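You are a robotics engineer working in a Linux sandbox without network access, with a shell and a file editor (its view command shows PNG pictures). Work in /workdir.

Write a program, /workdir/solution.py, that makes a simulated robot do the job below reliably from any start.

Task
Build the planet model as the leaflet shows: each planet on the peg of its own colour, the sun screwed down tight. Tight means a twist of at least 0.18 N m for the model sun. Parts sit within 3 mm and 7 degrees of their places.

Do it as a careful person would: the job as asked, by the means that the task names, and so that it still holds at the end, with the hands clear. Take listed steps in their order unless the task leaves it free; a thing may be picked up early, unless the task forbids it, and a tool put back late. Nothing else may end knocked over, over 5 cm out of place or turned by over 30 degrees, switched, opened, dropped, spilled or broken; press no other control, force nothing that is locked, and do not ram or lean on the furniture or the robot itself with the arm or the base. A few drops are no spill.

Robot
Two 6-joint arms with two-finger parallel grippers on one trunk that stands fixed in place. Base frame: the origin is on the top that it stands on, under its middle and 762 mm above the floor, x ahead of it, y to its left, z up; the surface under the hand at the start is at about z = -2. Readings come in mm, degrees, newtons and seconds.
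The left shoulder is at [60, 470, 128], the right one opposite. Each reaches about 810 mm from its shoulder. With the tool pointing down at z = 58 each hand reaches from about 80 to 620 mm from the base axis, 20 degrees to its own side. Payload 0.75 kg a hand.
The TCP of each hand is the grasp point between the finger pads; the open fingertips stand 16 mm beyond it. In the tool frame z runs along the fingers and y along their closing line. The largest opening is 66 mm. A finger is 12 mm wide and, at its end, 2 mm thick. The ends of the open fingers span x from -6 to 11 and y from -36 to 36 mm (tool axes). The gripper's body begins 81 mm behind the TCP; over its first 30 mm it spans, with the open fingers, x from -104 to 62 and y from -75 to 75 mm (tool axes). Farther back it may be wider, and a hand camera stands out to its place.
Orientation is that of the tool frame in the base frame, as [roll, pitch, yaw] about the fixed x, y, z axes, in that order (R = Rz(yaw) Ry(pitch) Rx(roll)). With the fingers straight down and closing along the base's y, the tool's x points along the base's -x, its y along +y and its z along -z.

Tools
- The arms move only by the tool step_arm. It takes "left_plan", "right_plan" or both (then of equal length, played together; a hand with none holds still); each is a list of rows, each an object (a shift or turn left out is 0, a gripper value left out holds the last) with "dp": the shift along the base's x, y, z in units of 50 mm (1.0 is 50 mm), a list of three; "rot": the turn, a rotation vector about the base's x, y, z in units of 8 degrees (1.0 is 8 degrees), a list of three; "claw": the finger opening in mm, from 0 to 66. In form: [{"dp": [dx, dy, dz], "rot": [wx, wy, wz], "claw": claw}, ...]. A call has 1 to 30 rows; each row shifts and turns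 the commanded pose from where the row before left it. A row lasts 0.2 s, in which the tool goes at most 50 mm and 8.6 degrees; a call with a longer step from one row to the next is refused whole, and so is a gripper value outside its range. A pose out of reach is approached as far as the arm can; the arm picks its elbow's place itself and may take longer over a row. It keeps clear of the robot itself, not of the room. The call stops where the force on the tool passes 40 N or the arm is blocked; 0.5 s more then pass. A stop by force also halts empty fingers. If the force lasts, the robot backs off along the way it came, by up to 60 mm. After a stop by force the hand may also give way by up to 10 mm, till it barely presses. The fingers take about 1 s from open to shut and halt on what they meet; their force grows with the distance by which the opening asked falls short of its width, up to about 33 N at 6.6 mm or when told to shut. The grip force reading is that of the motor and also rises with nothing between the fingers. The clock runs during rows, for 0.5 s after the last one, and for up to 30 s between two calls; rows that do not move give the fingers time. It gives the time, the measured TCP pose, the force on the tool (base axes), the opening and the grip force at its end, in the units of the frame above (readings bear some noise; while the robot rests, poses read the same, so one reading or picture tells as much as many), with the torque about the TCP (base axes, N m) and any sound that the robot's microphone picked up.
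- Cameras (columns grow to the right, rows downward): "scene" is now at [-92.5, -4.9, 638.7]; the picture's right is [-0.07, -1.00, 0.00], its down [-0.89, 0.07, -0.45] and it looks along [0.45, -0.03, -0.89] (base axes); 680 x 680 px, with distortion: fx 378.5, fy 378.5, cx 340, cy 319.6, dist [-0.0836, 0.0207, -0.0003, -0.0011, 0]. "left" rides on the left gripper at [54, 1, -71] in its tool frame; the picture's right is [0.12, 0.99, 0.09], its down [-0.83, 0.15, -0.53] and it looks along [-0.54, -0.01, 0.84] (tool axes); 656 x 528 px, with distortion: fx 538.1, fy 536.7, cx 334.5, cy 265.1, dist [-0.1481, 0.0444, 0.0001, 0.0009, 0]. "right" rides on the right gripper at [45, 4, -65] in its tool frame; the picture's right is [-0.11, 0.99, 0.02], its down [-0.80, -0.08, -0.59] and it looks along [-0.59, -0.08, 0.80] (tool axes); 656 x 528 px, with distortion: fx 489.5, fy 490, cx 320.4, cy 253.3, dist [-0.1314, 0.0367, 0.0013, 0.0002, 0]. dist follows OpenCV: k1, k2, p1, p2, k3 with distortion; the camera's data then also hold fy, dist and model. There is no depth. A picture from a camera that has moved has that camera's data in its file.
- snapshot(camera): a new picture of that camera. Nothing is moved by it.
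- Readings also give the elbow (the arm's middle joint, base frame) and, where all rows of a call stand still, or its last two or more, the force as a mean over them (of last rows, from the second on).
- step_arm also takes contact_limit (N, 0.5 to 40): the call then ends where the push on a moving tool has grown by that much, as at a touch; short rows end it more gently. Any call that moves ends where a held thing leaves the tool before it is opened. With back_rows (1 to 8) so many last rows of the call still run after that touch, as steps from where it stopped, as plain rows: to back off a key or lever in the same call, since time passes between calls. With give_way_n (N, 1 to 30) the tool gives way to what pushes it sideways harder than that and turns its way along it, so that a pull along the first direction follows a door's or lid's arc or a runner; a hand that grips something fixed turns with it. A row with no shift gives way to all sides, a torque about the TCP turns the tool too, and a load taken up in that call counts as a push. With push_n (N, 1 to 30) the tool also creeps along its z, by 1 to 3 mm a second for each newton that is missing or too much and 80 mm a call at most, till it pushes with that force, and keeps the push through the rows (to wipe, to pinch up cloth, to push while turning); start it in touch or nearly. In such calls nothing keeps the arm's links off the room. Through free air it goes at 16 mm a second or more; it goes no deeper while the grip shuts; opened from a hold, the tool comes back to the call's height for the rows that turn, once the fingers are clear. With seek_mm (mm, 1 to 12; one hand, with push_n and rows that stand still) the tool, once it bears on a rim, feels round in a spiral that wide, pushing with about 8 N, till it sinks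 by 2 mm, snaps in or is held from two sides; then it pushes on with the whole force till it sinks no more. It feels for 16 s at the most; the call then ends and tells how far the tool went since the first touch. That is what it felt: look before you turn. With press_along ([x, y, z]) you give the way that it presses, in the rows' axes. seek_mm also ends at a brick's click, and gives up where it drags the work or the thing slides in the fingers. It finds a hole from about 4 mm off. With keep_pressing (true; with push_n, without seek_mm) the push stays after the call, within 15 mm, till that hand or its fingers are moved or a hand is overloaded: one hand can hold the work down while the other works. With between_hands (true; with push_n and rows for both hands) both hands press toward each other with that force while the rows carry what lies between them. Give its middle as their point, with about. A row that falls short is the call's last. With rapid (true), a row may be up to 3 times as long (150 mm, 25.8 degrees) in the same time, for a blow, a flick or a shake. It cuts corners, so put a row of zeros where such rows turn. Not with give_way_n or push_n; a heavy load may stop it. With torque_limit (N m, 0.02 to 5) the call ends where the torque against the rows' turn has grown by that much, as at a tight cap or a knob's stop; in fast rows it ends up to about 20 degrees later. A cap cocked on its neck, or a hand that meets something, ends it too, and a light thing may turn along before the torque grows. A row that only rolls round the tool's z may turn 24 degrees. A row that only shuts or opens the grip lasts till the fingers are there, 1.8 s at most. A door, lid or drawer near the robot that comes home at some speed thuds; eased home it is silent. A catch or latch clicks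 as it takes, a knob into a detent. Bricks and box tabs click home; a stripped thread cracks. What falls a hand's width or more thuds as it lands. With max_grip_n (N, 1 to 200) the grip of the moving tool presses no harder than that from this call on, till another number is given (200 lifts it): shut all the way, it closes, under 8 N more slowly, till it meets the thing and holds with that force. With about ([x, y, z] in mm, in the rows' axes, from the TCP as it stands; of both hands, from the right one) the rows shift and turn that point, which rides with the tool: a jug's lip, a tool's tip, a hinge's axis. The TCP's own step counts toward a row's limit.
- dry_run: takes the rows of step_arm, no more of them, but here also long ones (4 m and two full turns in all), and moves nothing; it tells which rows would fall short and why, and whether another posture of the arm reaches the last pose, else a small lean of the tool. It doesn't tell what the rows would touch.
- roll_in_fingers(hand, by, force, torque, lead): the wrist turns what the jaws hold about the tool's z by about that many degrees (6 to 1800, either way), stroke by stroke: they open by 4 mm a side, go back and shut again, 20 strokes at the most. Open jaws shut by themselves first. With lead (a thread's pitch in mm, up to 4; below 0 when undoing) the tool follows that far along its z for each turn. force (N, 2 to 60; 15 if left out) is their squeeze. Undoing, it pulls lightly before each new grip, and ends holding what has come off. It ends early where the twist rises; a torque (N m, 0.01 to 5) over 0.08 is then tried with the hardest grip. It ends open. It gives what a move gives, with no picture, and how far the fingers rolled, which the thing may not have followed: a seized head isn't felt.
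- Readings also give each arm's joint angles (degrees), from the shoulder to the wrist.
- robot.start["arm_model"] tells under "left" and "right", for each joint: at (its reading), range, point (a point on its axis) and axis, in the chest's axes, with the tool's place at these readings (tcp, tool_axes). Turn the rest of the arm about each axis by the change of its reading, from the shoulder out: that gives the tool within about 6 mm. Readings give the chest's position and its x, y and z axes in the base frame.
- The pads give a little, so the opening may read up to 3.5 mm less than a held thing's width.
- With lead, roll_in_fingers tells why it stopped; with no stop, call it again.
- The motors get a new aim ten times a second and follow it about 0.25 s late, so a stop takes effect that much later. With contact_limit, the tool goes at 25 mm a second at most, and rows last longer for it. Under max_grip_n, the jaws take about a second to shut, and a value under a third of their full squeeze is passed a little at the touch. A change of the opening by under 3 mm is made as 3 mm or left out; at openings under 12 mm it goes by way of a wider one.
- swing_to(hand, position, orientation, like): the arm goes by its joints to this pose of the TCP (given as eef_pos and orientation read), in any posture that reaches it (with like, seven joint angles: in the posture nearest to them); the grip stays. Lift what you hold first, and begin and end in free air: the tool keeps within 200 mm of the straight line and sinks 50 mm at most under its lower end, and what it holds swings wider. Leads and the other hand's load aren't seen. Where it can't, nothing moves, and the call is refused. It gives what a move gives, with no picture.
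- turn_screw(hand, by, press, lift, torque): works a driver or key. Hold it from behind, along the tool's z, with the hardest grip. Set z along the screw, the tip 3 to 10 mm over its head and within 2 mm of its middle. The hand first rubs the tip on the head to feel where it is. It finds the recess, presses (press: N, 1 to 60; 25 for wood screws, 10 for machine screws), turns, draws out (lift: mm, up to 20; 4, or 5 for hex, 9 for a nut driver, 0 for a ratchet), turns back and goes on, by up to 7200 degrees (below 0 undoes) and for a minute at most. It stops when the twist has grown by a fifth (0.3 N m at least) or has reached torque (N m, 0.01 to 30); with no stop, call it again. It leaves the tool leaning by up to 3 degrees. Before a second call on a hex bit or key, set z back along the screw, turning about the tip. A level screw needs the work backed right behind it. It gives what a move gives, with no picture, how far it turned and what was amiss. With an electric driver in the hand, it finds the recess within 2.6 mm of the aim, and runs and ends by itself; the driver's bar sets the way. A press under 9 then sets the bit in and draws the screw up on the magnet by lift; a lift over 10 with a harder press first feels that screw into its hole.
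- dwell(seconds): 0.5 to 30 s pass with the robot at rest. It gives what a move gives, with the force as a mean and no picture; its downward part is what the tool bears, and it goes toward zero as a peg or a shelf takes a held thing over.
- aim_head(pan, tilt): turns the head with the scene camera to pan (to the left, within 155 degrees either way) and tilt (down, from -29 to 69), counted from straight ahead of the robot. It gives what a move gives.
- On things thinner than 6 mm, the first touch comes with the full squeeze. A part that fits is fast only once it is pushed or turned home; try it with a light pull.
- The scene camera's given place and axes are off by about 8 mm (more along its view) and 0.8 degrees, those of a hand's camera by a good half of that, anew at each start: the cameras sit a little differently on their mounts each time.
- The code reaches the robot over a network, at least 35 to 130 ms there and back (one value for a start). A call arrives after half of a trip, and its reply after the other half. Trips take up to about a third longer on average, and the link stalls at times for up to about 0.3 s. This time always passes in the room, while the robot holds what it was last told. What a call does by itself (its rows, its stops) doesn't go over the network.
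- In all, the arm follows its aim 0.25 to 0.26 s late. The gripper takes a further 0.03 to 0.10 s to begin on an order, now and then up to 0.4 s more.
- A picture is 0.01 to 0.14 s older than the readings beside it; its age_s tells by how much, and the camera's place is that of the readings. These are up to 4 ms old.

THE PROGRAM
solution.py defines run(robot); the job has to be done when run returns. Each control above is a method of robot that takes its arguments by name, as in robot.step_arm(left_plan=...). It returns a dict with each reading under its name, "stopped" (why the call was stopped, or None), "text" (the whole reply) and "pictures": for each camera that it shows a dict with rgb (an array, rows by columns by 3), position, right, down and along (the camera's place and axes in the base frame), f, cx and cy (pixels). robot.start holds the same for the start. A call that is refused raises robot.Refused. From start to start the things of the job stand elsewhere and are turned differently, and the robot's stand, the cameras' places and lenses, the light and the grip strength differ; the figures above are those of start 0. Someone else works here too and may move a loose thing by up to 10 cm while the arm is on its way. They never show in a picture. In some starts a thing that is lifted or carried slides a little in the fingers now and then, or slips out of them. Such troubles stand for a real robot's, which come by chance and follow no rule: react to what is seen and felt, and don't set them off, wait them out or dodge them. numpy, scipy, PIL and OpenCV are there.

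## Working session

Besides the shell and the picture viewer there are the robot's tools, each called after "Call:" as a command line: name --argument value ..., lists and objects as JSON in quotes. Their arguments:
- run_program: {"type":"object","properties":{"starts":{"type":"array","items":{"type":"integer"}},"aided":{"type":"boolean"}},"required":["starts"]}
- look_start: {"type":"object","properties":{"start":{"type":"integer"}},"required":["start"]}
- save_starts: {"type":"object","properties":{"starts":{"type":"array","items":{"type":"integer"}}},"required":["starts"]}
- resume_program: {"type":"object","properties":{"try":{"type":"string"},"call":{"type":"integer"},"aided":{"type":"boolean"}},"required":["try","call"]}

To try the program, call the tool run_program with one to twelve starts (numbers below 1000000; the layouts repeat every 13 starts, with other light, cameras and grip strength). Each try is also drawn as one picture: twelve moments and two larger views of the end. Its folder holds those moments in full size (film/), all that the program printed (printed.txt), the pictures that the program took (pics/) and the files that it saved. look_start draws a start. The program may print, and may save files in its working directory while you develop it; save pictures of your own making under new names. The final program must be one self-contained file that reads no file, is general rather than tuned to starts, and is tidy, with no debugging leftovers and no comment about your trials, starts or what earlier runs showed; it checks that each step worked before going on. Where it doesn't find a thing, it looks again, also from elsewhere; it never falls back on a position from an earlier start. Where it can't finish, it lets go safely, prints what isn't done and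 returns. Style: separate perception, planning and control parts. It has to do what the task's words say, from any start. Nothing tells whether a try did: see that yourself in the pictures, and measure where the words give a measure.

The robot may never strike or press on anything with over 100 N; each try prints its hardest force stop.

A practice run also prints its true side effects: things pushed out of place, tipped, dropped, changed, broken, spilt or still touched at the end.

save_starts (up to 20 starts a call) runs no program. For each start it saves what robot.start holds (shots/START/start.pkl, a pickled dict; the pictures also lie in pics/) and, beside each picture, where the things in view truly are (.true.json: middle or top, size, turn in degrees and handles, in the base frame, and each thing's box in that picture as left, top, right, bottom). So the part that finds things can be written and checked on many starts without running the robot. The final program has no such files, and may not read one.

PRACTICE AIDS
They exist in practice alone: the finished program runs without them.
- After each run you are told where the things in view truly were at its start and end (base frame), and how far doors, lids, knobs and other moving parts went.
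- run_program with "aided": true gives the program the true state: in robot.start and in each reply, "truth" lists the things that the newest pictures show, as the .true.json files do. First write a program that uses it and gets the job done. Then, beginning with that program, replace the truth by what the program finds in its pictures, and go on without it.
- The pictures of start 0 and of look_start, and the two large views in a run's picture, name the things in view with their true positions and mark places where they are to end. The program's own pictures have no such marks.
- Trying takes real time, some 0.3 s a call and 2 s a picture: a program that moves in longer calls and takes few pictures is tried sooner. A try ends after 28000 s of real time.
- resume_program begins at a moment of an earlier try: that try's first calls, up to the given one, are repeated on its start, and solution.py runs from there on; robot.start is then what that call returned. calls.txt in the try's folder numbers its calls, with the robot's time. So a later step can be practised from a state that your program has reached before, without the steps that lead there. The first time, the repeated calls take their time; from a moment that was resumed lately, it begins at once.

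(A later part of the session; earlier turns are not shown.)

```bash
cd /workdir; cat dev/src/b_kit.py dev/tmpkit.py dev/src/c_view.py
```

```text
# ======================================================================================
# Shapes: the gripper, the kit and the leaflet's plan
# ======================================================================================

FINGER_TIP = 16.5


def finger_section(z, side, opening, margin=0.0):
    """The four corners of a finger's cross-section at z, in the tool's axes."""
    back = min(FINGER_TIP - z, 63.5)
    xs = (-1.5 - 0.16 * back - margin, 8.5 + 0.33 * back + margin)
    ys = (opening / 2 - margin, opening / 2 + 1.6 + 0.27 * back + margin)
    return np.array([(x, side * y, z) for x in xs for y in ys])


def slab_span(origin, direction, half):
    """Where lines enter and leave the slabs from -half to half."""
    direction = np.where(np.abs(direction) < 1e-9, 1e-9, direction)
    a, b = (-half - origin) / direction, (half - origin) / direction
    return np.minimum(a, b), np.maximum(a, b)


def round_span(origin, direction, radius):
    """Where lines enter and leave a circle or ball round zero; an empty span where they miss it."""
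    a = np.maximum((direction ** 2).sum(axis=1), 1e-12)
    b = (origin * direction).sum(axis=1) / a
    square = b * b - ((origin ** 2).sum(axis=1) - radius ** 2) / a
    root = np.where(square > 0, np.sqrt(np.abs(square)), -1.0)
    return -b - root, -b + root


def segment(a, b, spacing):
    count = int(np.clip(np.linalg.norm(b - a) / spacing, 2, 20))
    return a + np.outer((np.arange(count) + 0.5) / count, b - a), np.tile(unit(b - a), (count, 1))


def circle(centre, u, v, count):
    angles = (np.arange(count) + 0.5) * 2 * np.pi / count
    cos, sin = np.cos(angles)[:, None], np.sin(angles)[:, None]
    return centre + cos * u + sin * v, unit(cos * v - sin * u)


def joined(pieces):
    return tuple(np.vstack(part) for part in zip(*pieces)) if pieces else (np.zeros((0, 3)), np.zeros((0, 3)))


class Block:
    """An upright box; with no height it is a square drawn on a face."""

    def __init__(self, x, length, width, bottom, top, yaw=0.0):
        self.place = pose([x, 0, (bottom + top) / 2], rot_z(yaw))
        self.half = np.array([length, width, top - bottom]) / 2

    def outline(self, eye):
        eye = carry(inverse(self.place), eye)
        pieces = []
        for axis, a, b in itertools.product(range(3), (-1, 1), (-1, 1)):
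            signs = np.roll([0, a, b], axis)
            flat = self.half[2] == 0
            if (signs[2] > 0 if flat else np.any(signs * eye > self.half)):
                reach = np.eye(3)[axis] * self.half
                pieces.append(segment(signs * self.half - reach, signs * self.half + reach, 1.5))
        points, along = joined(pieces)
        return carry(self.place, points), along @ self.place[:3, :3].T

    def span(self, origin, direction, margin):
        enter, leave = slab_span(carry(inverse(self.place), origin), direction @ self.place[:3, :3],
                                 np.maximum(self.half + margin, 0))
        return enter.max(axis=1), leave.min(axis=1)

    def distance(self, points):
        beyond = np.abs(carry(inverse(self.place), points)) - self.half
        return np.linalg.norm(np.maximum(beyond, 0), axis=1) + np.minimum(beyond.max(axis=1), 0)


class Drum:
    """An upright cylinder; rims tells which of its lower and upper edges show as lines."""

    def __init__(self, x, radius, bottom, top, rims=(True, True)):
        self.centre = np.array([x, 0, (bottom + top) / 2])
        self.radius, self.half, self.rims = radius, (top - bottom) / 2, rims

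    def outline(self, eye):
        count = int(np.clip(4 * self.radius, 12, 90))
        u, v = np.eye(3)[:2] * self.radius
        pieces = [circle(self.centre + side * self.half * UP, u, v, count)
                  for side, drawn in zip((-1, 1), self.rims) if drawn]
        away = (eye - self.centre)[:2]
        if self.half > 0 and np.linalg.norm(away) > self.radius:
            spread = np.arccos(self.radius / np.linalg.norm(away))
            for angle in np.arctan2(away[1], away[0]) + np.array([-spread, spread]):
                middle = self.centre + rot_z(angle) @ u
                pieces.append(segment(middle - self.half * UP, middle + self.half * UP, 0.8))
        return joined(pieces)

    def span(self, origin, direction, margin):
        origin = origin - self.centre
        low, high = slab_span(origin[:, 2], direction[:, 2], max(self.half + margin, 0))
        enter, leave = round_span(origin[:, :2], direction[:, :2], self.radius + margin)
        return np.maximum(low, enter), np.minimum(high, leave)

    def distance(self, points):
        local = points - self.centre
        beyond = np.c_[np.linalg.norm(local[:, :2], axis=1) - self.radius, np.abs(local[:, 2]) - self.half]
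        return np.linalg.norm(np.maximum(beyond, 0), axis=1) + np.minimum(beyond.max(axis=1), 0)


class Ball:
    """A sphere round its part's origin."""

    def __init__(self, radius):
        self.radius = radius

    def outline(self, eye):
        share = min(self.radius / np.linalg.norm(eye), 0.99)
        u = unit(np.cross(eye, [0.3, 0.9, 0.1]))
        v = np.cross(unit(eye), u)
        size = self.radius * np.sqrt(1 - share ** 2)
        return circle(eye * share ** 2, u * size, v * size, 100)

    def span(self, origin, direction, margin):
        return round_span(origin, direction, self.radius + margin)

    def distance(self, points):
        return np.linalg.norm(points, axis=1) - self.radius


def hidden_by(shape, eye, points, margin):
    """Which points the shape, grown by margin, hides from the eye."""
    hidden = np.zeros(len(points), bool)
    for solid in shape:
        enter, leave = solid.span(points, eye - points, margin)
        hidden |= (leave > enter + 1e-9) & (leave > 0) & (enter < 1)
    return hidden


class Kit:
    def __init__(s,scale):
        s.scale=scale
        z=np.array([53+1j,54.49+33.91j,35.59+24.01j,12.12+32.05j])*150/158.5
        z=np.concatenate([z*1j**k for k in range(4)])
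        s.stars=np.c_[z.real,z.imag,np.full(16,16.)]*scale
# ======================================================================================
# Perception
# ======================================================================================

class View:
    """One picture with the pose of its camera."""

    def __init__(self, picture, camera=None, tool=None, opening=None):
        self.rgb = np.asarray(picture['rgb'], np.uint8)
        self.matrix = np.array([[picture['f'], 0, picture['cx']],
                                [0, picture.get('fy', picture['f']), picture['cy']], [0, 0, 1.0]])
        self.distortion = np.array(picture.get('dist', np.zeros(5)), float)
        self.camera = stated_pose(picture) if camera is None else camera
        self.tool = tool
        lab = cv2.cvtColor(self.rgb.astype(np.float32) / 255, cv2.COLOR_RGB2Lab)
        self.features = cv2.GaussianBlur(lab * np.float32([1.0, 1.3, 1.3]), (0, 0), 0.9)
        self.free = np.ones(self.rgb.shape[:2], np.uint8)
        if tool is not None:
            self._mask_fingers(opening)

    @property
    def eye(self):
        return self.camera[:3, 3]

    def _mask_fingers(self, opening):
        for side in (-1, 1):
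            sections = [finger_section(z, side, opening, 0.7) for z in np.linspace(FINGER_TIP + 0.7, -50, 12)]
            for near, far in zip(sections, sections[1:]):
                corners = self.project(carry(self.tool, np.vstack([near, far])))
                cv2.fillConvexPoly(self.free, cv2.convexHull(np.round(corners).astype(np.int32)), 0)
        self.free = cv2.erode(self.free, np.ones((5, 5), np.uint8))

    def project(self, points):
        local = (np.atleast_2d(points) - self.eye) @ self.camera[:3, :3]
        x, y = (local[:, :2] / np.maximum(local[:, 2:], 1.0)).T
        k1, k2, p1, p2, k3 = self.distortion
        r2 = np.minimum(x * x + y * y, 3.0)
        radial = 1 + r2 * (k1 + r2 * (k2 + r2 * k3))
        bent = np.c_[x * radial + 2 * p1 * x * y + p2 * (r2 + 2 * x * x),
                     y * radial + 2 * p2 * x * y + p1 * (r2 + 2 * y * y)]
        pixels = bent * np.diag(self.matrix)[:2] + self.matrix[:2, 2]
        pixels[local[:, 2] < 1.0] = -1e4
        return np.clip(pixels, -1e4, 1e4)

    def rays(self, pixels):
        flat = cv2.undistortPointsIter(np.array(pixels, float).reshape(-1, 1, 2), self.matrix, self.distortion,
                                       None, None, (cv2.TERM_CRITERIA_COUNT, 20, 0)).reshape(-1, 2)
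        return unit(np.c_[flat, np.ones(len(flat))] @ self.camera[:3, :3].T)

    def on_plane(self, pixels, height):
        rays = self.rays(pixels)
        return self.eye + rays * ((height - self.eye[2]) / np.minimum(rays[:, 2:], -0.02))

    def shows(self, pixels, border=3):
        """Which pixels lie in the picture and off the fingers."""
        rows, columns = self.free.shape
        u, v = np.round(pixels).astype(int).T
        inside = (u >= border) & (v >= border) & (u < columns - border) & (v < rows - border)
        return inside & (self.free[np.clip(v, 0, rows - 1), np.clip(u, 0, columns - 1)] > 0)

    def sample(self, image, pixels):
        """The image's values at an array of pixels with two leading axes."""
        pixels = np.asarray(pixels, np.float32)
        return cv2.remap(image, pixels[..., 0], pixels[..., 1], cv2.INTER_LINEAR, borderMode=cv2.BORDER_REPLICATE)

    def pixel_rates(self, points, origin):
        """How the points' pixels change with a twist about origin: an array of n x 2 x 6."""
        here = self.project(points)
        by_shift = np.stack([(self.project(points + 0.01 * axis) - here) / 0.01 for axis in np.eye(3)], axis=2)
        return np.concatenate([by_shift, np.cross((points - origin)[:, None, :], by_shift)], axis=2)


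def stated_pose(picture):
    u, _, v = np.linalg.svd(np.c_[picture['right'], picture['down'], picture['along']])
    return pose(picture['position'], u @ v)


# ---- The stars on the base -----------------------------------------------------------

def blueness(rgb):
    red, _, blue = np.moveaxis(cv2.GaussianBlur(rgb.astype(np.float32), (0, 0), 0.8), 2, 0)
    return (blue - red) / (blue + red + 10)


def star_spots(view):
    """Light spots wholly surrounded by something bluer, as rows of column, row and area.

    Glare bleaches the base, so several levels of blueness are tried.
    """
    tint = blueness(view.rgb)
    rows, columns = tint.shape
    taken = np.zeros(tint.shape, bool)
    spots = []
    for level in (0.12, 0.2, 0.04, -0.04, -0.12):
        blue = tint > level
        _, labels, boxes, _ = cv2.connectedComponentsWithStats((~blue).astype(np.uint8))
        for index in np.flatnonzero((boxes[:, 4] >= 8) & (boxes[:, 4] <= 9000)):
            left, top, width, height, _ = boxes[index]
            if min(left, top, columns - left - width, rows - top - height) < 4:
                continue
            window = np.s_[top - 4:top + height + 4, left - 4:left + width + 4]
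            spot = (labels[window] == index).astype(np.uint8)
            near = cv2.dilate(spot, np.ones((5, 5))) > 0
            around = (cv2.dilate(spot, np.ones((9, 9))) > 0) & ~near & blue[window]
            if taken[window][spot > 0].any() or not around.any():
                continue
            red = view.rgb[window][..., 0].astype(float)
            dark, light = np.median(red[around]), np.percentile(red[spot > 0], 90)
            if light < 1.25 * dark + 20:
                continue
            weight = np.clip(((red - dark) / (light - dark) - 0.25) / 0.5, 0, 1) * near
            v, u = np.mgrid[window]
            spots.append((np.average(u, weights=weight), np.average(v, weights=weight), weight.sum()))
            taken[window] |= weight > 0.5
    return np.array(spots).reshape(-1, 3)


def match_stars(view, spots, stars, table, yaw):
    """A rough level pose of the base that lays its stars on the spots, or None."""
    if len(spots) < 5:
        return None
    seen = view.on_plane(spots[np.argsort(-spots[:, 2])[:40], :2], table + stars[0, 2]) @ [1, 1j, 0]
    known = stars @ [1, 1j, 0]
    pairs = [(i, j) for i, j in itertools.combinations(range(min(len(seen), 18)), 2)
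             if 25 < abs(seen[i] - seen[j]) < 135]
    if not pairs:
        return None
    i, j, a, b = np.array([pair + (a, b) for pair in pairs for a, b in itertools.permutations(range(16), 2)]).T
    turn = (seen[j] - seen[i]) / (known[b] - known[a])
    shift = seen[i] - turn * known[a]
    likely = (np.abs(np.abs(turn) - 1) < 0.17) & (np.abs(wrap(np.angle(turn) - yaw)) <= np.pi / 4 + 0.02)
    if not likely.any():
        return None
    turn, shift = turn[likely], shift[likely]
    misses = np.abs((turn[:, None] * known + shift[:, None])[:, :, None] - seen).min(axis=2)
    scores = np.exp(-(misses / 3) ** 2).sum(axis=1)
    best = scores.argmax()
    if scores[best] < 4.4:
        return None
    guess = turn[best] * known + shift[best]
    pixels = view.project(np.c_[guess.real, guess.imag, table + stars[:, 2]])
    return pose([shift[best].real, shift[best].imag, table], rot_z(np.angle(turn[best]))), pixels, misses[best] < 4


def locate_by_stars(view, kit, former, doubt):
    """The base's pose and the number of stars that agree with it, or None.

    The base is level and as high as in its former pose; doubt gives how far (mm, radians) the view may belie
    that. Its pattern repeats every quarter turn, so the turn nearest to the former one is given.
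    """
    spots = star_spots(view)
    rough = match_stars(view, spots, kit.stars, former[2, 3], yaw_of(former))
    if rough is None:
        return None
    start, pixels, used = rough
    prior = np.diag(1 / np.array([1e3, 1e3, doubt[0], doubt[1], doubt[1], 10.0]) ** 2)
    T = start
    for tolerance in (None, None, None, 6.0, 3.0, 1.5, 1.0, 0.7, 0.7):
        points = carry(T, kit.stars)
        expected = view.project(points)
        if tolerance is not None:
            pixels = expected
        distances = np.linalg.norm(pixels[:, None] - spots[None, :, :2], axis=2)
        weight = used * 1.0 if tolerance is None else 1 / (1 + (distances.min(axis=1) / tolerance) ** 4) ** 2
        miss = (spots[distances.argmin(axis=1), :2] - expected).ravel()
        rates = view.pixel_rates(points, T[:3, 3]).reshape(-1, 6)
        weighted = rates.T * np.repeat(weight, 2) / 0.15 ** 2
        T = nudged(T, np.linalg.solve(weighted @ rates + prior, weighted @ miss + prior @ twist_between(T, start)))
    agreeing = int((distances.min(axis=1) < 0.8).sum())
    return (T, agreeing) if agreeing >= 5 else None


# ---- Calibration of a hand and its camera --------------------------------------------

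class Calibration:
    """Relates an arm's joint readings to where its tool and camera truly are."""

    SPREAD = np.r_[np.radians([0.7, 1.0, 1.0, 2.5, 2.5, 2.5]),    # joint offsets
                   np.radians([0.05, 0.2, 0.15, 0.15]),           # sag of joints 2 to 5, per N m
                   4.0, 4.0, 5.0, np.radians([0.3, 0.3, 0.3])]    # the camera on its bracket

    def __init__(self, chain, stated_mount, values=None):
        self.chain = chain
        self.stated_mount = stated_mount
        self.values = np.zeros(len(self.SPREAD)) if values is None else values
        self.mount = nudged(stated_mount, self.values[10:])

    def error(self, q):
        return self.values[:6] + np.r_[0, self.values[6:10], 0] * self.chain.gravity(q)

    def tool(self, q):
        return self.chain.forward(q + self.error(q))

    def camera(self, q):
        return self.tool(q) @ self.mount

    def readings_for(self, tool, spare=3.0):
        """The joint readings at which the tool truly has this pose, or None if it can't."""
        true = self.chain.backward(tool, 0.5)
        if true is None:
            return None
        q = true - self.error(true - self.error(true))
        check = self.chain.backward(self.chain.forward(q), spare)
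        return q if check is not None and np.allclose(check, q, atol=1e-3) else None


def fit_calibration(calibration, sightings, scale_spread):
    """Fits a calibration to sightings (joint readings, pose of the base in the camera) of the resting base.

    Gives the calibration, the base's pose, the factor on the kit's size and the worst miss in mm.
    """
    first = levelled(calibration.camera(sightings[-1][0]) @ sightings[-1][1])
    spread = np.r_[Calibration.SPREAD, 50.0, 50.0, 30.0, 1.0, scale_spread]
    noise = np.r_[0.35, 0.35, 0.35, np.radians([0.1, 0.1, 0.1])]

    def unpack(x):
        x = x * spread
        return (Calibration(calibration.chain, calibration.stated_mount, x[:16]),
                nudged(first, np.r_[x[16:19], 0, 0, x[19]]), 1 + x[20])

    def misses(x):
        trial, base, factor = unpack(x)
        return np.array([twist_between(base, trial.camera(q) @ pose(seen[:3, 3] * factor, seen[:3, :3]))
                         for q, seen in sightings])

    best = least_squares(lambda x: np.r_[(misses(x) / noise).ravel(), x], np.zeros(len(spread)), method='lm').x
    return *unpack(best), np.linalg.norm(misses(best) / noise * noise[0], axis=1).max()


# ---- Fitting a shape to the edges in pictures ----------------------------------------

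@dataclass
class Fit:
    pose: np.ndarray
    support: float          # the share of the visible outline that lies on an edge
    count: int              # how many outline points were visible
    spread: np.ndarray      # the standard deviation of the twist


def visible_outline(view, shape, T, others):
    """The shape's outline as far as the view shows it: points, their pixels and the pixels' normals."""
    eye = carry(inverse(T), view.eye)
    local, along = (np.vstack(part) for part in zip(*(solid.outline(eye) for solid in shape)))
    points = carry(T, local)
    pixels = view.project(points)
    step = view.project(carry(T, local + 0.05 * along)) - pixels
    keep = view.shows(pixels) & ~hidden_by(shape, eye, local, -0.15)
    for other, place in others:
        back = inverse(place)
        keep &= ~hidden_by(other, carry(back, view.eye), carry(back, points), 0.5)
    return points[keep], pixels[keep], unit(np.c_[step[:, 1], -step[:, 0]])[keep]


def edge_offsets(view, pixels, normals, reach):
    """For each pixel, the way along its normal to the likeliest edge, and how clear that edge is (0 to 1)."""
    steps = np.arange(-np.ceil(reach) - 2, np.ceil(reach) + 2.1, 0.5)
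    line = pixels[:, None] + steps[:, None] * normals[:, None]
    aside = 1.2 * normals[:, None, ::-1] * [1, -1]
    profile = sum(view.sample(view.features, line + k * aside) for k in (-1, 0, 1)) / 3
    slope = np.linalg.norm(profile[:, 2:] - profile[:, :-2], axis=2)
    before, here, after = slope[:, :-2], slope[:, 1:-1], slope[:, 2:]
    clearness = here ** 2 / (here ** 2 + 1.5 ** 2) * ((here >= before) & (here > after))
    merit = clearness * here ** 0.3 * np.exp(-(steps[2:-2] / reach) ** 2)
    pick = np.arange(len(pixels)), merit.argmax(axis=1)
    bend = np.minimum(before[pick] - 2 * here[pick] + after[pick], -1e-6)
    return steps[2:-2][pick[1]] + np.clip(0.25 * (before[pick] - after[pick]) / bend, -0.5, 0.5), clearness[pick]


def slide_onto_edges(view, shape, T, others, reach):
    """T moved across the line of sight, by up to reach mm, to where the outline meets most edges."""
    points, pixels, normals = visible_outline(view, shape, T, others)
    if len(points) < 12:
        return T
    thin = slice(None, None, max(1, len(points) // 150))
    middle = points.mean(axis=0)
    distance = np.linalg.norm(middle - view.eye)
    span = reach * view.matrix[0, 0] / distance
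    steps = np.arange(-np.ceil(span / 1.5), np.ceil(span / 1.5) + 1) * 1.5
    shifts = np.array([s for s in itertools.product(steps, steps) if np.hypot(*s) <= span + 1.5])[:30000]
    soft = cv2.GaussianBlur(view.features, (0, 0), 1.0)
    where = pixels[thin] + shifts[:, None]
    slope = sum(view.sample(cv2.Sobel(soft, -1, 1 - k, k) / 8, where) * normals[thin, k, None] for k in (0, 1))
    strength = np.linalg.norm(slope, axis=2)
    best = shifts[(strength / (strength + 1.5)).mean(axis=1).argmax()]
    return shifted(T, view.eye + view.rays(view.project(middle) + best)[0] * distance - middle)


def fit_shape(views, shape, start, spread, others=(), search=0.0, first_reach=5.0):
    """Refines a shape's pose on the views' edges.

    spread gives the doubt in start (mm along and degrees about the outer axes), or is an information matrix.
    others are (shape, pose) pairs that may hide it. search (mm) first looks that far round in the last view.
    """
    spread = np.asarray(spread, float)
    prior = spread if spread.ndim == 2 else np.diag(1 / np.r_[spread[:3], np.radians(spread[3:])] ** 2)
    T = slide_onto_edges(views[-1], shape, start, others, search) if search else start
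    for reach in (first_reach, first_reach, 4.0, 3.0, 2.5, 2.0, 1.5, 1.5):
        information, pull = prior.copy(), prior @ twist_between(T, start)
        hits = []
        for view in views:
            points, pixels, normals = visible_outline(view, shape, T, others)
            if not len(points):
                continue
            offsets, clearness = edge_offsets(view, pixels, normals, reach)
            rates = np.einsum('nk,nkj->nj', normals, view.pixel_rates(points, T[:3, 3]))
            weighted = rates.T * clearness / (1 + (offsets / (0.5 * reach)) ** 2) ** 2
            information += weighted @ rates
            pull += weighted @ offsets
            hits.extend((np.abs(offsets) < 1.2) & (clearness > 0.3))
        T = nudged(T, np.linalg.solve(information, pull))
    return Fit(T, float(np.mean(hits)) if hits else 0.0, len(hits), np.sqrt(np.diag(np.linalg.inv(information))))
```

```bash
cd /workdir; cat dev/src/e_hand.py dev/harness.py dev/e4.py dev/ld.py
```

```text
# ======================================================================================
# Control
# ======================================================================================

class Trouble(Exception):
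    """A step did not work out."""


class Hand:
    """One arm with its gripper and camera. Poses given to it and by it are true ones, as far as calibrated.

    A joint moves only once its command leads it by more than its friction allows. The hand keeps track of
    that lead and adds the needed one to each move.
    """

    FRICTION = np.radians([0.14, 0.40, 0.42, 0.24, 0.20, 0.12])
    FRICTION_PER_LOAD = np.radians([0, 0.06, 0, 0, 0, 0])

    def __init__(self, robot, side):
        self.robot, self.side = robot, side
        self.chain = Chain(robot.start['arm_model'][side], robot.start['chest position'])
        self.lead = np.zeros(6)
        self._read(robot.start)
        picture = robot.start['pictures'].get(side) or robot.snapshot(camera=side)['pictures'][side]
        self.calibration = Calibration(self.chain, inverse(self.chain.forward(self.q)) @ stated_pose(picture))

    def _read(self, reply):
        stated = pose(reply[self.side + '_eef_pos'],
                      Rotation.from_euler('xyz', reply[self.side + '_orientation'], degrees=True).as_matrix())
        q = np.radians(np.delete(reply[self.side + '_joint angles'], 2))
        noise = np.r_[0.1, 0.1, 0.1, np.radians([0.05, 0.05, 0.05])]
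        rates = np.vstack([self.chain.jacobian(q, stated[:3, 3]) / noise[:, None], np.eye(6) / np.radians(0.04)])
        miss = np.r_[twist_between(self.chain.forward(q), stated) / noise, np.zeros(6)]
        self.q = q + np.linalg.lstsq(rates, miss, rcond=None)[0]
        self.opening = reply[self.side + '_gripper_width']
        self.force = np.array(reply[self.side + '_force'], float)
        self.torque = np.array(reply[self.side + '_ft_torque'], float)
        self.reply = reply

    @property
    def tool(self):
        return self.calibration.tool(self.q)

    def look(self):
        picture = self.robot.snapshot(camera=self.side)['pictures'][self.side]
        return View(picture, self.calibration.camera(self.q), self.tool, self.opening)

    def reaches(self, tool, spare=3.0):
        return self.calibration.readings_for(tool, spare) is not None

    def joints_for(self, tool):
        q = self.calibration.readings_for(tool, 1.5)
        if q is None:
            raise Trouble(f'the {self.side} hand cannot reach {np.round(tool[:3, 3])}')
        return q

    def friction(self, q):
        return self.FRICTION + self.FRICTION_PER_LOAD * np.abs(self.chain.gravity(q))

    def follow(self, path, claw=None, rest=1, **options):
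        """Runs through a list of joint readings, one row each."""
        start, first_lead = self.q, self.lead
        commands, lead, way = [start + first_lead], first_lead, np.zeros(6)
        anchor = start
        for q in path:
            moving = np.abs(q - anchor) > np.radians(0.06)
            way = np.where(moving, np.sign(q - anchor), way)
            anchor = np.where(moving, q, anchor)
            lead = np.where(way != 0, way * self.friction(q), lead)
            commands.append(q + lead)
        rows = []
        for a, b in itertools.pairwise(self.chain.forward(q) for q in commands):
            twist = twist_between(a, b) / np.repeat([50.0, np.radians(8)], 3)
            count = int(max(np.linalg.norm(twist[:3]), np.linalg.norm(twist[3:]))) + 1
            rows += [{'dp': list(twist[:3] / count), 'rot': list(twist[3:] / count)} for _ in range(count)]
        rows += [{'dp': [0.0, 0.0, 0.0]} for _ in range(rest)]
        if claw is not None:
            rows[0]['claw'] = float(np.clip(claw, 0, 66))
        for first in range(0, len(rows), 30):
            self._read(self.robot.step_arm(**{self.side + '_plan': rows[first:first + 30]}, **options))
            if self.reply['stopped']:
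                self.lead = np.zeros(6)
                return False
        self.lag = commands[-1] - self.q
        limit = self.friction(self.q)
        slid = (way != 0) & (np.abs(self.q - start) > np.radians(0.12))
        self.lead = np.where(slid, way * limit, np.clip(self.lag, -limit, limit))
        return True

    def line(self, goal, step=20.0, start=None):
        """Joint readings along the straight way to a pose, step mm or a third as many degrees apart."""
        start = self.tool if start is None else start
        twist = twist_between(start, goal)
        count = int(max(np.linalg.norm(twist[:3]), 3 * np.degrees(np.linalg.norm(twist[3:]))) / step) + 1
        return [self.joints_for(nudged(start, twist * k / count)) for k in range(1, count + 1)]

    def arc(self, goal, start=None):
        """Joint readings along the way to a pose on which all joints turn evenly, easing in and out."""
        a, b = self.q if start is None else self.joints_for(start), self.joints_for(goal)
        poses = [self.chain.forward(a + (b - a) * k / 8) for k in range(9)]
        twists = np.array([twist_between(*pair) for pair in itertools.pairwise(poses)])
        length = np.maximum(np.linalg.norm(twists[:, :3], axis=1) / 30, np.linalg.norm(twists[:, 3:], axis=1) / 0.11)
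        speeds = np.r_[0.4, np.ones(int(length.sum())), 0.6, 0.25]
        return [a + (b - a) * share for share in np.cumsum(speeds) / speeds.sum()]

    def move(self, path, claw=None, **options):
        if not self.follow(path, claw, **options):
            raise Trouble(f'the {self.side} hand was stopped: {self.reply["stopped"]}')



# ---- development harness ----
import pickle as _pk, traceback as _tb
np.set_printoptions(precision=2,suppress=True,linewidth=220)
_LOG=[]; _DBG=open('dbg.txt','w')
def dbg(*a):
    print(f'[{len(_LOG)}]',*a,file=_DBG); _DBG.flush()
class _Robot:
    def __init__(s,r): s._r=r; s.start=r.start; s.Refused=r.Refused
    def __getattr__(s,n):
        f=getattr(s._r,n)
        def g(**k):
            r=f(**k); c=dict(r)
            c['pictures']={h:{a:(b if a!='rgb' else cv2.imencode('.png',b,[cv2.IMWRITE_PNG_COMPRESSION,1])[1].tobytes()) for a,b in p.items()} for h,p in r.get('pictures',{}).items()}
            _LOG.append(dict(call=n,args=k,reply=c))
            extra=[l for l in r['text'].split('\n') if not l.startswith(('left_','right_','t:','chest','head pan','taken','left joints allow','right joints allow'))]
            if extra: dbg('  ROBOT',n,extra)
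            return r
        return g
_vi=View.__init__
def _vinit(s,picture,camera=None,tool=None,opening=None):
    _vi(s,picture,camera,tool,opening)
    if _LOG and _LOG[-1]['call']=='snapshot': _LOG[-1]['view']=(camera,tool,opening); s.index=len(_LOG)
View.__init__=_vinit
NOTES={}
_run=run
def run(robot):
    try: _run(_Robot(robot))
    except Exception: print(_tb.format_exc()[-1200:]); dbg(_tb.format_exc())
    finally: _pk.dump(dict(log=_LOG,notes=NOTES,start={k:v for k,v in robot.start.items()}),open('log.pkl','wb'))
def aim(hand,target,heading,pitch,roll,dist):
    R=tool_rot(heading,pitch,roll); M=hand.calibration.mount
    return pose(np.array(target)-R@M[:3,2]*dist-R@M[:3,3],R)
def calibrate(hand,kit,b,spread):
    F=pose([0,0,-3]); S=[]; d=b-hand.chain.shoulder; az=np.degrees(np.arctan2(d[1],d[0]))
    for hd,pt,ro,ds in [(0,5,0,300),(-65,0,0,240),(-30,-15,0,230),(0,0,20,250),(65,0,0,240),(30,-15,0,230),(0,0,-20,250),(0,20,0,300)]:
        for k in range(10):
            T=aim(hand,[b[0],b[1],10],az+hd*(1-k/10),pt+3*k,ro,ds); T[2,3]=max(T[2,3],130)
            T=shifted(T,T[:3,0]*[-15,-15,0])
            if hand.reaches(T,12): break
        hand.move(hand.arc(T)); v=hand.look(); f=locate_by_stars(v,kit,F,(50,1))
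        dbg(hand.side,k,twist_between(T,hand.tool)[:3],f and f[1])
        if f: F=levelled(f[0]); S.append((hand.q,inverse(v.camera)@f[0]))
    hand.calibration,B,fac,miss=fit_calibration(hand.calibration,S,spread)
    dbg(B[:3,3],np.degrees(yaw_of(B)),fac*kit.scale,miss,np.degrees(hand.calibration.values[:10]),hand.calibration.values[10:13],np.degrees(hand.calibration.values[13:]))
    NOTES[hand.side]=(hand.calibration.values,hand.calibration.stated_mount,B,fac*kit.scale)
    return B,Kit(fac*kit.scale)
def run(robot):
    TR={t['name']:np.array(t['centre']) for t in robot.start['truth']}
    L,R=Hand(robot,'left'),Hand(robot,'right')
    def shots(hand,name,c,views):
        d=c-hand.chain.shoulder; az=np.degrees(np.arctan2(d[1],d[0]))
        for hd,pt,back,z in views:
            T=pose([c[0],c[1],z]-rot_z(np.radians(az+hd))[:,0]*back,tool_rot(az+hd,pt))
            if not hand.reaches(T,8): continue
            hand.move(hand.arc(T)); hand.look(); NOTES.setdefault(name,[]).append(len(_LOG)); dbg(name,twist_between(T,hand.tool)[:3])
    B,kit=calibrate(L,Kit(0.97),TR['star base'],0.03)
    shots(L,'base',TR['star base'],[(0,0,0,115),(-50,10,0,115),(50,10,0,115),(0,35,20,115),(0,35,50,70),(30,35,50,70),(30,20,50,130)])
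    for n in ('white','orange','pink','purple'):
        shots(L,n,TR[n+' orbit arm'],[(40,-25,20,130),(40,0,20,75),(0,20,20,65),(-45,20,60,65),(-45,10,-30,65)] if n!='purple' else [(30,0,40,110),(30,20,20,65),(0,20,20,65),(-30,25,40,65)])
    shots(L,'ring',TR['planet ring'],[(0,-10,10,90),(0,10,10,60),(0,30,30,55),(-40,30,30,55),(0,0,50,150)])
    L.move(L.arc(pose([300,400,220],tool_rot(0))))
    B,kit=calibrate(R,Kit(0.97),TR['star base'],0.03)
    for n in ('uranus','neptune','mercury','saturn','jupiter','mars','earth','venus','sun'):
        shots(R,n,TR[('model ' if n=='sun' else 'planet ')+n],[(-30,0,20,105),(0,25,70,100),(35,25,70,100)])
import pickle,os,glob
_src=sorted(glob.glob('/workdir/dev/src/*.py'))
for _f in _src: exec(compile(open(_f).read(),_f,'exec'))
if 'Kit' not in globals(): exec(open('/workdir/dev/tmpkit.py').read())
np.set_printoptions(precision=2,suppress=True,linewidth=220)
class Run:
    def __init__(s,name):
        s.dir=f'/workdir/runs/{name}'; d=pickle.load(open(s.dir+'/log.pkl','rb')); s.log=d['log']; s.notes=d['notes']; s.start=d['start']
    def pic(s,i):
        p=dict(list(s.log[i-1]['reply']['pictures'].values())[0]); p['rgb']=cv2.imdecode(np.frombuffer(p['rgb'],np.uint8),1); return p
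    def view(s,i):
        v=View(s.pic(i),*s.log[i-1].get('view',())); v.index=i; return v
    def snaps(s,cam=None): return [i+1 for i,l in enumerate(s.log) if l['call']=='snapshot' and cam in (None,l['args']['camera'])]
    def truth(s,i=None):
        T={t['name']:t for t in s.start.get('truth',[])}
        for l in s.log[:i]: T.update({t['name']:t for t in l['reply'].get('truth',[])})
        return T
def draw(v,bodies=(),crop=None,size=440,label=''):
    pts=[visible_outline(v,sh,T,[b for b in bodies if b[0] is not sh])[1] for sh,T in bodies]
    if crop is None: c=np.array([328,264.]); h=328
    elif crop=='auto':
        P=pts[0] if len(pts[0]) else np.array([[0,0],[656,528.]]); c=(P.min(0)+P.max(0))/2; h=(P.max(0)-P.min(0)).max()/2+15
    else: c=v.project(crop[0])[0]; h=crop[1]*v.matrix[0,0]/np.linalg.norm(crop[0]-v.eye)
    k=size/(2*h); M=np.array([[k,0,size/2-k*c[0]],[0,k,size/2-k*c[1]]])
    im=cv2.warpAffine(v.rgb,M,(size,size),flags=cv2.INTER_CUBIC if k>1 else cv2.INTER_LINEAR)
    for P,col in zip(pts,[(0,255,0),(255,0,0)]+[(0,255,255)]*30):
        for p in P@M[:,:2].T+M[:,2]: cv2.circle(im,tuple(np.round(p*16).astype(int)),10,col,-1,cv2.LINE_AA,4)
    im=np.ascontiguousarray(im[::-1,::-1]) if v.tool is not None else im
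    cv2.putText(im,f'{getattr(v,"index","")} {label}',(3,14),0,0.45,(255,255,0),1,cv2.LINE_AA)
    return im
def sheet(ims,cols=3,out='/tmp/a.png'):
    ims=list(ims)
    while len(ims)%cols: ims.append(np.zeros_like(ims[0]))
    cv2.imwrite(out,np.vstack([np.hstack(ims[i:i+cols]) for i in range(0,len(ims),cols)])[...,::-1])
```

View /workdir/start0/pics/000_scene.png

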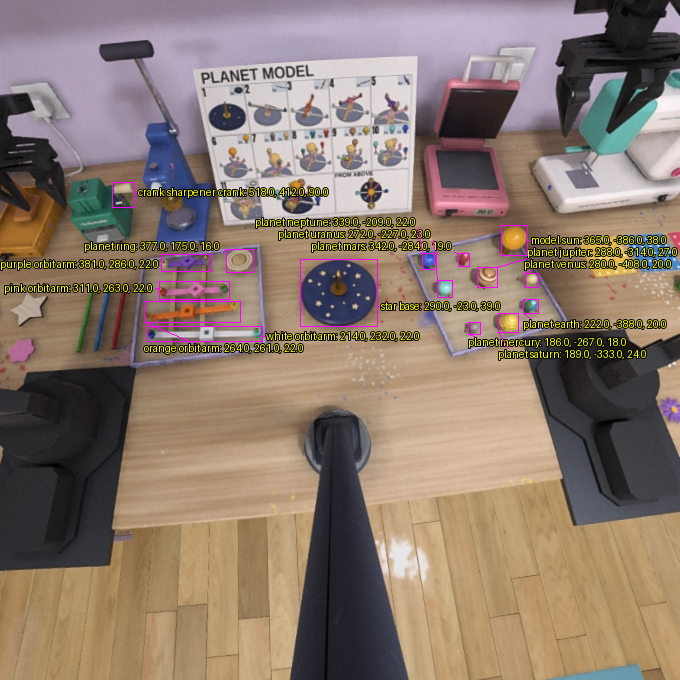

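```bash
cd /workdir; cat dev/dims.py; cat shots/7/pics/000_scene.true.json | head -c 2500; ls runs; cat /tmp/all.txt | head -60
```

```text
exec(open('/workdir/dev/ld.py').read())
from scipy.spatial import cKDTree
r=Run('008_start7'); TR=r.truth()
def fitdims(views,make,D,T,free=(1,1,1,1,1,1),search=8,pv=0.4,reaches=(6,4,3,2,2)):
    names=list(D); d=np.array([D[n] for n in names],float); d0=d.copy(); free=np.array(free,float)
    if search:
        T=fit_shape(views[:1],make(**D),T,[20,20,2,.5,.5,10*free[5]+.01],search=search).pose
        T=fit_shape(views,make(**D),T,[20,20,3,.5,.5,10*free[5]+.01],first_reach=8).pose
    sh=np.zeros((len(views),3))
    for reach in reaches:
        data=[]
        for v,s in zip(views,sh):
            P,px,N=visible_outline(v,make(**dict(zip(names,d))),shifted(T,s),[])
            if not len(px): data.append(None); continue
            o,c=edge_offsets(v,px,N,reach); k=(c>0.4)&(np.abs(o)<reach*1.2); data.append(((px+o[:,None]*N)[k],P[k],N[k]))
        def res(x):
            shape=make(**dict(zip(names,x[:len(d)]))); U=nudged(T,x[len(d):len(d)+6]*free*[1,1,1,.01,.01,.01]); S=x[len(d)+6:].reshape(-1,3); out=[]
            for v,s,dat in zip(views,S,data):
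                if dat is None or not len(dat[0]): continue
                W=shifted(U,s); e=carry(inverse(W),v.eye); L,A=joined([so.outline(e) for so in shape]); P=carry(W,L); A=A@W[:3,:3].T
                j=cKDTree(P).query(dat[1])[1]; p=v.project(P[j]); t=unit(v.project(P[j]+.05*A[j])-p)
                out.append((dat[0]-p)[:,0]*t[:,1]-(dat[0]-p)[:,1]*t[:,0])
            o=np.concatenate(out); o=np.sign(o)*np.sqrt(np.log1p((o/(reach/3))**2))*reach/3
            return np.r_[o,(x[:len(d)]-d0)*.3,S.ravel()/pv,x[len(d):len(d)+6]*.01]
        o=least_squares(res,np.r_[d,np.zeros(6),sh.ravel()],max_nfev=5,x_scale=1.0,diff_step=None)
        d=o.x[:len(d)]; T=nudged(T,o.x[len(d):len(d)+6]*free*[1,1,1,.01,.01,.01]); sh=o.x[len(d)+6:].reshape(-1,3)
    D=dict(zip(names,np.round(d,2).tolist())); print(D,T[:3,3],round(np.degrees(yaw_of(T)),2),round(tilt_of(T),2),'res',np.median(np.abs(o.fun)).round(2),'sh',np.abs(sh).max().round(2),flush=True)
    return [draw(v,[(make(**D),shifted(T,s))],'auto') for v,s in zip(views,sh)]
import sys
ims=[]
if 'base' in sys.argv:
    kit=Kit(1.0); B=r.notes['left'][2]; V=[]
    for i in r.notes['base']:
        v=r.view(i); f=locate_by_stars(v,kit,B,(50,1)); v.camera=inverse(f[0])@v.camera; V.append(v)
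    def disc(R,Rt,zs,zb,rc,zc): return [Drum(0,R,zb,zs),Drum(0,Rt,zs,16,(0,1)),Drum(0,rc,16,zc)]
    ims+=fitdims(V,disc,dict(R=75,Rt=71.5,zs=12.5,zb=0,rc=16,zc=19),pose(),(1,1,0,0,0,0),0,pv=.01)[-1:]
    def post(w,zp,rs,zs): return [Block(0,w,w,19,zp),Drum(0,rs,70,zs-1.3,(0,0)),Drum(0,1.7,zs,zs,(0,1))]
    ims+=fitdims(V,post,dict(w=8,zp=66,rs=2.9,zs=82),pose(),(1,1,0,0,0,1),0,pv=.01)[-3:-1]
if 'arms' in sys.argv:
  for n,a,b,yw in (('white',110,90,0),('orange',76,94,0),('pink',70,56,np.pi/4),('purple',51,41,np.pi/4)):
    t=TR[n+' orbit arm']; V=[r.view(i) for i in r.notes[n]]
    def arm(a,b,hub,h,hole,bw,b0,b1,rs,s0,s1,rp,p1):
        return [Block(0,hub,hub,0,h,yw),Block(0,hole,hole,h,h,yw),Block((a-b)/2,a+b,bw,b0,b1)]+[d for x in (a,-b) for d in (Drum(x,rs,s0,s1),Drum(x,rp,s1,p1-2,(1,0)),Drum(x,1.2,p1,p1,(0,1)))]
    D=dict(a=a,b=b,hub=24,h=12,hole=9,bw=10,b0=0,b1=7,rs=6.5,s0=0,s1=12,rp=2.5,p1=22)
    best=None
    for fl in (0,180):
        T=pose(np.array(t['centre'])+[-2,1,-10],rot_z(np.radians(t['yaw']+fl)))@pose([(b-a)/2,0,0])
        f=fit_shape(V[:1],arm(**D),T,[20,20,2,.5,.5,5],search=8)
        if best is None or f.support>best[0].support: best=(f,fl)
    print(n,best[1],best[0].support)
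    ims+=fitdims(V,arm,D,best[0].pose)[2:3]
if 'ring' in sys.argv:
    def ring(R,ri,h): return [Drum(0,R,0,h),Drum(0,ri,h,h,(0,1))]
    ims+=fitdims([r.view(i) for i in r.notes['ring']],ring,dict(R=27,ri=16.5,h=6),pose(np.array(TR['planet ring']['centre'])+[-2,1,-2]),(1,1,1,0,0,0))[1:3]
if 'planets' in sys.argv:
  for n in ('uranus','neptune','mercury','saturn','jupiter','mars','earth','venus','sun'):
    t=TR[('model ' if n=='sun' else 'planet ')+n]; R0=t['size'][0]/2 if n!='saturn' else 15.5; L=t['size'][2]-R0
    def pl(R,rs,L,rf=0,f0=0,f1=0): return [Ball(R),Drum(0,rs,-L,0,(1,0))]+([Drum(0,rf,f0,f1)] if rf else [])
    D=dict(R=R0,rs=6.5 if n!='sun' else 8.5,L=L)
    if n=='saturn': D.update(rf=18.5,f0=-5,f1=-3)
    T=pose([t['centre'][0]-2,t['centre'][1]+3,t['foot_top_z'][0]+L+2]); i0=r.notes[n][0]
    ims+=fitdims([r.view(i) for i in r.notes[n]+[i for i in range(i0-6,i0+12,2) if 97<=i<=149 and i not in r.notes[n]]],pl,D,T,(1,1,1,0,0,0))[1:2]
sheet(ims)
{"time_s": 0.0, "things": [{"name": "star base", "centre": [289.0, -9.0, 38.0], "size": [150.0, 150.0, 82.0], "yaw": -71.0, "tilt": 0, "foot_top_z": [-3.0, 79.0], "box": [284, 306, 341, 357]}, {"name": "white orbit arm", "centre": [211.0, 214.0, 22.0], "size": [213.0, 24.0, 22.0], "yaw": 100.0, "tilt": 0, "foot_top_z": [11.0, 33.0], "box": [181, 354, 269, 387]}, {"name": "orange orbit arm", "centre": [271.0, 239.0, 22.0], "size": [183.0, 24.0, 22.0], "yaw": -79.0, "tilt": 0, "foot_top_z": [11.0, 33.0], "box": [180, 335, 252, 364]}, {"name": "pink orbit arm", "centre": [314.0, 254.0, 22.0], "size": [139.0, 34.0, 22.0], "yaw": -83.0, "tilt": 0, "foot_top_z": [11.0, 33.0], "box": [183, 325, 238, 346]}, {"name": "purple orbit arm", "centre": [363.0, 268.0, 22.0], "size": [105.0, 34.0, 22.0], "yaw": -84.0, "tilt": 0, "foot_top_z":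 [11.0, 33.0], "box": [186, 313, 227, 329]}, {"name": "planet mercury", "centre": [279.0, -318.0, 17.0], "size": [18.0, 18.0, 29.0], "yaw": -14.0, "tilt": 0, "foot_top_z": [2.0, 31.0], "box": [423, 310, 431, 319]}, {"name": "planet venus", "centre": [301.0, -467.0, 19.0], "size": [22.0, 22.0, 33.0], "yaw": -160.0, "tilt": 0, "foot_top_z": [2.0, 35.0], "box": [470, 294, 480, 304]}, {"name": "planet earth", "centre": [369.0, -444.0, 19.0], "size": [23.0, 23.0, 34.0], "yaw": -106.0, "tilt": 0, "foot_top_z": [2.0, 36.0], "box": [453, 276, 462, 287]}, {"name": "planet mars", "centre": [431.0, -319.0, 18.0], "size": [20.0, 20.0, 31.0], "yaw": -24.0, "tilt": 0, "foot_top_z": [2.0, 33.0], "box": [406, 267, 414, 276]}, {"name": "planet jupiter", "centre": [341.0, -356.0, 27.0], "size": [38.0, 38.0, 49.0], "yaw": -21.0, "tilt": 0, "foot_top_z": [2.0, 51.0], "box": [426, 283, 441, 299]}, {"name": "planet saturn", "centre": [284.0, -373.0, 23.0], "size": [37.0, 37.0, 42.0], "yaw": 122.0, "tilt": 0, "foot_top_z": [2.0, 44.0], "box": [439, 301, 452, 314]}, {"name": "planet uranus", "centre": [399.0, -270.0, 22.0], "size": [28.0, 28.0, 39.0], "yaw": 123.0, "tilt": 0, "foot_top_z": [2.0, 41.0], "box": [393, 274, 403, 287]}, {"name": "planet neptune", "centre": [324.0, -300.0, 21.0], "size": [27.0, 27.0, 38.0], "yaw": -6.0, "tilt": 0, "foot_top_z": [2.0, 40.0], "box": [411, 294, 421, 306]}, {"name": "planet ring", "centre": [384.0, 159.0, 16.0], "size": [54.0, 54.0, 6.0], "yaw": 87.0, "tilt": 0, "foot_top_z": [13.0, 19.0], "box": [237, 300, 257, 317]}, {"name": "model sun", "centre": [434.0, -408.0, 37.0], "size": [48.0, 48.0, 70.0], "yaw": -17.0, "til002_start11
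003_start0
004_start0
004_start5
004_start7
005_start13
005_start19
006_start14
006_start15
007_start7
008_start7
--- 0 [394.7, 471.0, 202.6] [348.1, -377.7, 323.4] [-4.2, 63.1] [0.2, -0.1, 128.0] [1.0, -0.0003, 0.0] [-92.5  -4.9 638.7] [('scene', (680, 680, 3), 378.5), ('right', (528, 656, 3), 489.5), ('left', (528, 656, 3), 538.1)]
    star base [290.0, -23.0, 39.0] [148.0, 148.0, 81.0] -55.0 0 [-2.0, 79.0]
    white orbit arm [214.0, 232.0, 22.0] [210.0, 24.0, 22.0] 89.0 4 [3.0, 41.0]
    orange orbit arm [264.0, 261.0, 22.0] [181.0, 24.0, 22.0] -86.0 0 [11.0, 33.0]
    pink orbit arm [311.0, 263.0, 22.0] [137.0, 34.0, 22.0] 89.0 0 [11.0, 33.0]
    purple orbit arm [381.0, 286.0, 22.0] [104.0, 34.0, 22.0] 90.0 0 [11.0, 33.0]
    planet mercury [186.0, -267.0, 18.0] [18.0, 18.0, 29.0] 18.0 0 [3.0, 32.0]
    planet venus [280.0, -408.0, 20.0] [22.0, 22.0, 33.0] -91.0 0 [3.0, 36.0]
    planet earth [222.0, -388.0, 20.0] [23.0, 23.0, 34.0] -110.0 0 [3.0, 37.0]
    planet mars [342.0, -284.0, 19.0] [20.0, 20.0, 31.0] -68.0 0 [3.0, 34.0]
    planet jupiter [288.0, -314.0, 27.0] [38.0, 38.0, 48.0] 134.0 0 [3.0, 52.0]
    planet saturn [189.0, -333.0, 24.0] [37.0, 37.0, 41.0] 173.0 0 [3.0, 45.0]
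    planet uranus [272.0, -227.0, 23.0] [28.0, 28.0, 39.0] 22.0 0 [3.0, 42.0]
    planet neptune [339.0, -209.0, 22.0] [27.0, 27.0, 38.0] 119.0 0 [3.0, 41.0]
    planet ring [377.0, 175.0, 16.0] [53.0, 53.0, 6.0] -79.0 0 [13.0, 19.0]
    model sun [365.0, -386.0, 38.0] [47.0, 47.0, 69.0] 50.0 0 [3.0, 72.0]
--- 1 [396.2, 469.9, 275.2] [306.7, -468.7, 280.8] [-13.1, 58.0] [0.0, -0.1, 127.8] [1.0, 0.0001, 0.0] [-87.4 -16.9 645.1] [('scene', (680, 680, 3), 366.7), ('right', (528, 656, 3), 480.7), ('left', (528, 656, 3), 521.7)]
    star base [294.0, -115.0, 37.0] [145.0, 145.0, 79.0] -69.0 0 [-3.0, 76.0]
    white orbit arm [262.0, 175.0, 21.0] [206.0, 23.0, 21.0] 88.0 0 [10.0, 32.0]
    orange orbit arm [315.0, 172.0, 21.0] [177.0, 23.0, 21.0] 86.0 0 [10.0, 32.0]
    pink orbit arm [375.0, 194.0, 21.0] [135.0, 33.0, 21.0] 88.0 0 [10.0, 32.0]
    purple orbit arm [427.0, 177.0, 21.0] [102.0, 33.0, 21.0] -119.0 0 [10.0, 32.0]
    planet mercury [304.0, -469.0, 16.0] [17.0, 17.0, 28.0] 134.0 0 [2.0, 30.0]
    planet venus [208.0, -336.0, 18.0] [21.0, 21.0, 32.0] 96.0 0 [2.0, 34.0]
    planet earth [366.0, -417.0, 18.0] [22.0, 22.0, 33.0] 69.0 0 [2.0, 35.0]
    planet mars [219.0, -480.0, 17.0] [19.0, 19.0, 30.0] 72.0 0 [2.0, 32.0]
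    planet jupiter [295.0, -393.0, 26.0] [37.0, 37.0, 47.0] -122.0 0 [2.0, 49.0]
    planet saturn [227.0, -393.0, 22.0] [36.0, 36.0, 41.0] 45.0 0 [2.0, 43.0]
    planet uranus [367.0, -311.0, 21.0] [27.0, 27.0, 38.0] 152.0 0 [2.0, 40.0]
    planet neptune [285.0, -351.0, 20.0] [26.0, 26.0, 37.0] -175.0 0 [2.0, 39.0]
    planet ring [427.0, 83.0, 15.0] [52.0, 52.0, 6.0] 82.0 0 [13.0, 18.0]
    model sun [361.0, -477.0, 36.0] [47.0, 47.0, 68.0] 119.0 0 [2.0, 70.0]
    wooden star [398.0, 526.0, 0.0] [73.0, 70.0, 6.0] 142.0 0 [-3.0, 3.0]
--- 2 [395.7, 469.4, 257.7] [296.3, -341.4, 262.7] [-10.8, 65.0] [-0.0, 0.1, 127.9] [1.0, 0.0002, 0.0] [-96.1 -12.1 636.5] [('scene', (680, 680, 3), 359.9), ('right', (528, 656, 3), 504.8), ('left', (528, 656, 3), 439.2)]
    star base [292.0, -87.0, 33.0] [144.0, 144.0, 79.0] -71.0 0 [-7.0, 72.0]
    white orbit arm [232.0, 183.0, 18.0] [204.0, 23.0, 21.0] 84.0 0 [7.0, 28.0]
    orange orbit arm [293.0, 179.0, 18.0] [176.0, 23.0, 21.0] 101.0 0 [7.0, 28.0]
    pink orbit arm [333.0, 193.0, 18.0] [133.0, 33.0, 21.0] 105.0 0 [7.0, 28.0]
    purple orbit arm [396.0, 193.0, 18.0] [101.0, 33.0, 21.0] 124.0 0 [7.0, 28.0]
    planet mercury [250.0, -290.0, 12.0] [17.0, 17.0, 28.0] -122.0 0 [-2.0, 26.0]
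    planet venus [366.0, -375.0, 14.0] [21.0, 21.0, 32.0] -177.0 0 [-2.0, 30.0]
    planet earth [328.0, -267.0, 14.0] [22.0, 22.0, 33.0] 7.0 0 [-2.0, 31.0]
    planet mars [326.0, -421.0, 13.0] [19.0, 19.0, 30.0] 93.0 0 [-2.0, 28.0]
    planet jupiter [299.0, -366.0, 22.0] [36.0, 36.0, 47.0] 32.0 0 [-2.0, 45.0]
    planet saturn [226.0, -353.0, 18.0] [36.0, 36.0, 40.0] 123.0 0 [-2.0, 38.0]
    planet uranus [398.0, -258.0, 17.0] [27.0, 27.0, 37.0] -37.0 0 [-2.0, 35.0]
    planet neptune [259.0, -440.0, 16.0] [26.0, 26.0, 36.0] -91.0 0 [-2.0, 35.0]
    planet ring [370.0, 93.0, 12.0] [52.0, 52.0, 6.0] -73.0 0 [9.0, 15.0]
    model sun [382.0, -444.0, 32.0] [46.0, 46.0, 67.0] 88.0 0 [-2.0, 65.0]
    parts tray [313.0, -356.0, -1.0] [240.0, 230.0, 12.0] -90.0 0 [-7.0, 6.0]
--- 3 [394.8, 469.4, 202.6] [306.4, -285.2, 321.5] [-4.4, 56.1] [-0.2, 0.0, 127.9] [1.0, 0.0003, 0.0] [-83.4  -5.9 647.6] [('scene', (680, 680, 3), 379.6), ('right', (528, 656, 3), 487.1), ('left', (528, 656, 3), 520.0)]
    star base [355.0, -3.0, 39.0] [144.0, 144.0, 79.0] -80.0 0 [-1.0, 78.0]
    white orbit arm [210.0, 218.0, 23.0] [205.0, 23.0, 21.0] 89.0 0 [12.0, 33.0]
    orange orbit arm [261.0, 219.0, 23.0] [176.0, 23.0, 21.0] -77.0 0 [12.0, 33.0]
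    pink orbit arm [311.0, 263.0, 23.0] [134.0, 33.0, 21.0] 101.0 0 [12.0, 33.0]
    purple orbit arm [384.0, 239.0, 23.0] [101.0, 33.0, 21.0] -96.0 0 [12.0, 33.0]
    planet mercury [283.0, -261.0, 18.0] [17.0, 17.0, 28.0] -111.0 0 [4.0, 32.0]
    planet venus [284.0, -419.0, 20.0] [21.0, 21.0, 32.0] -66.0 0 [4.0, 36.0]
    planet earth [381.0, -389.0, 20.0] [22.0, 22.0, 33.0] 149.0 0 [4.0, 37.0]
    planet mars [445.0, -308.0, 19.0] [19.0, 19.0, 30.0] 92.0 0 [4.0, 34.0]
```

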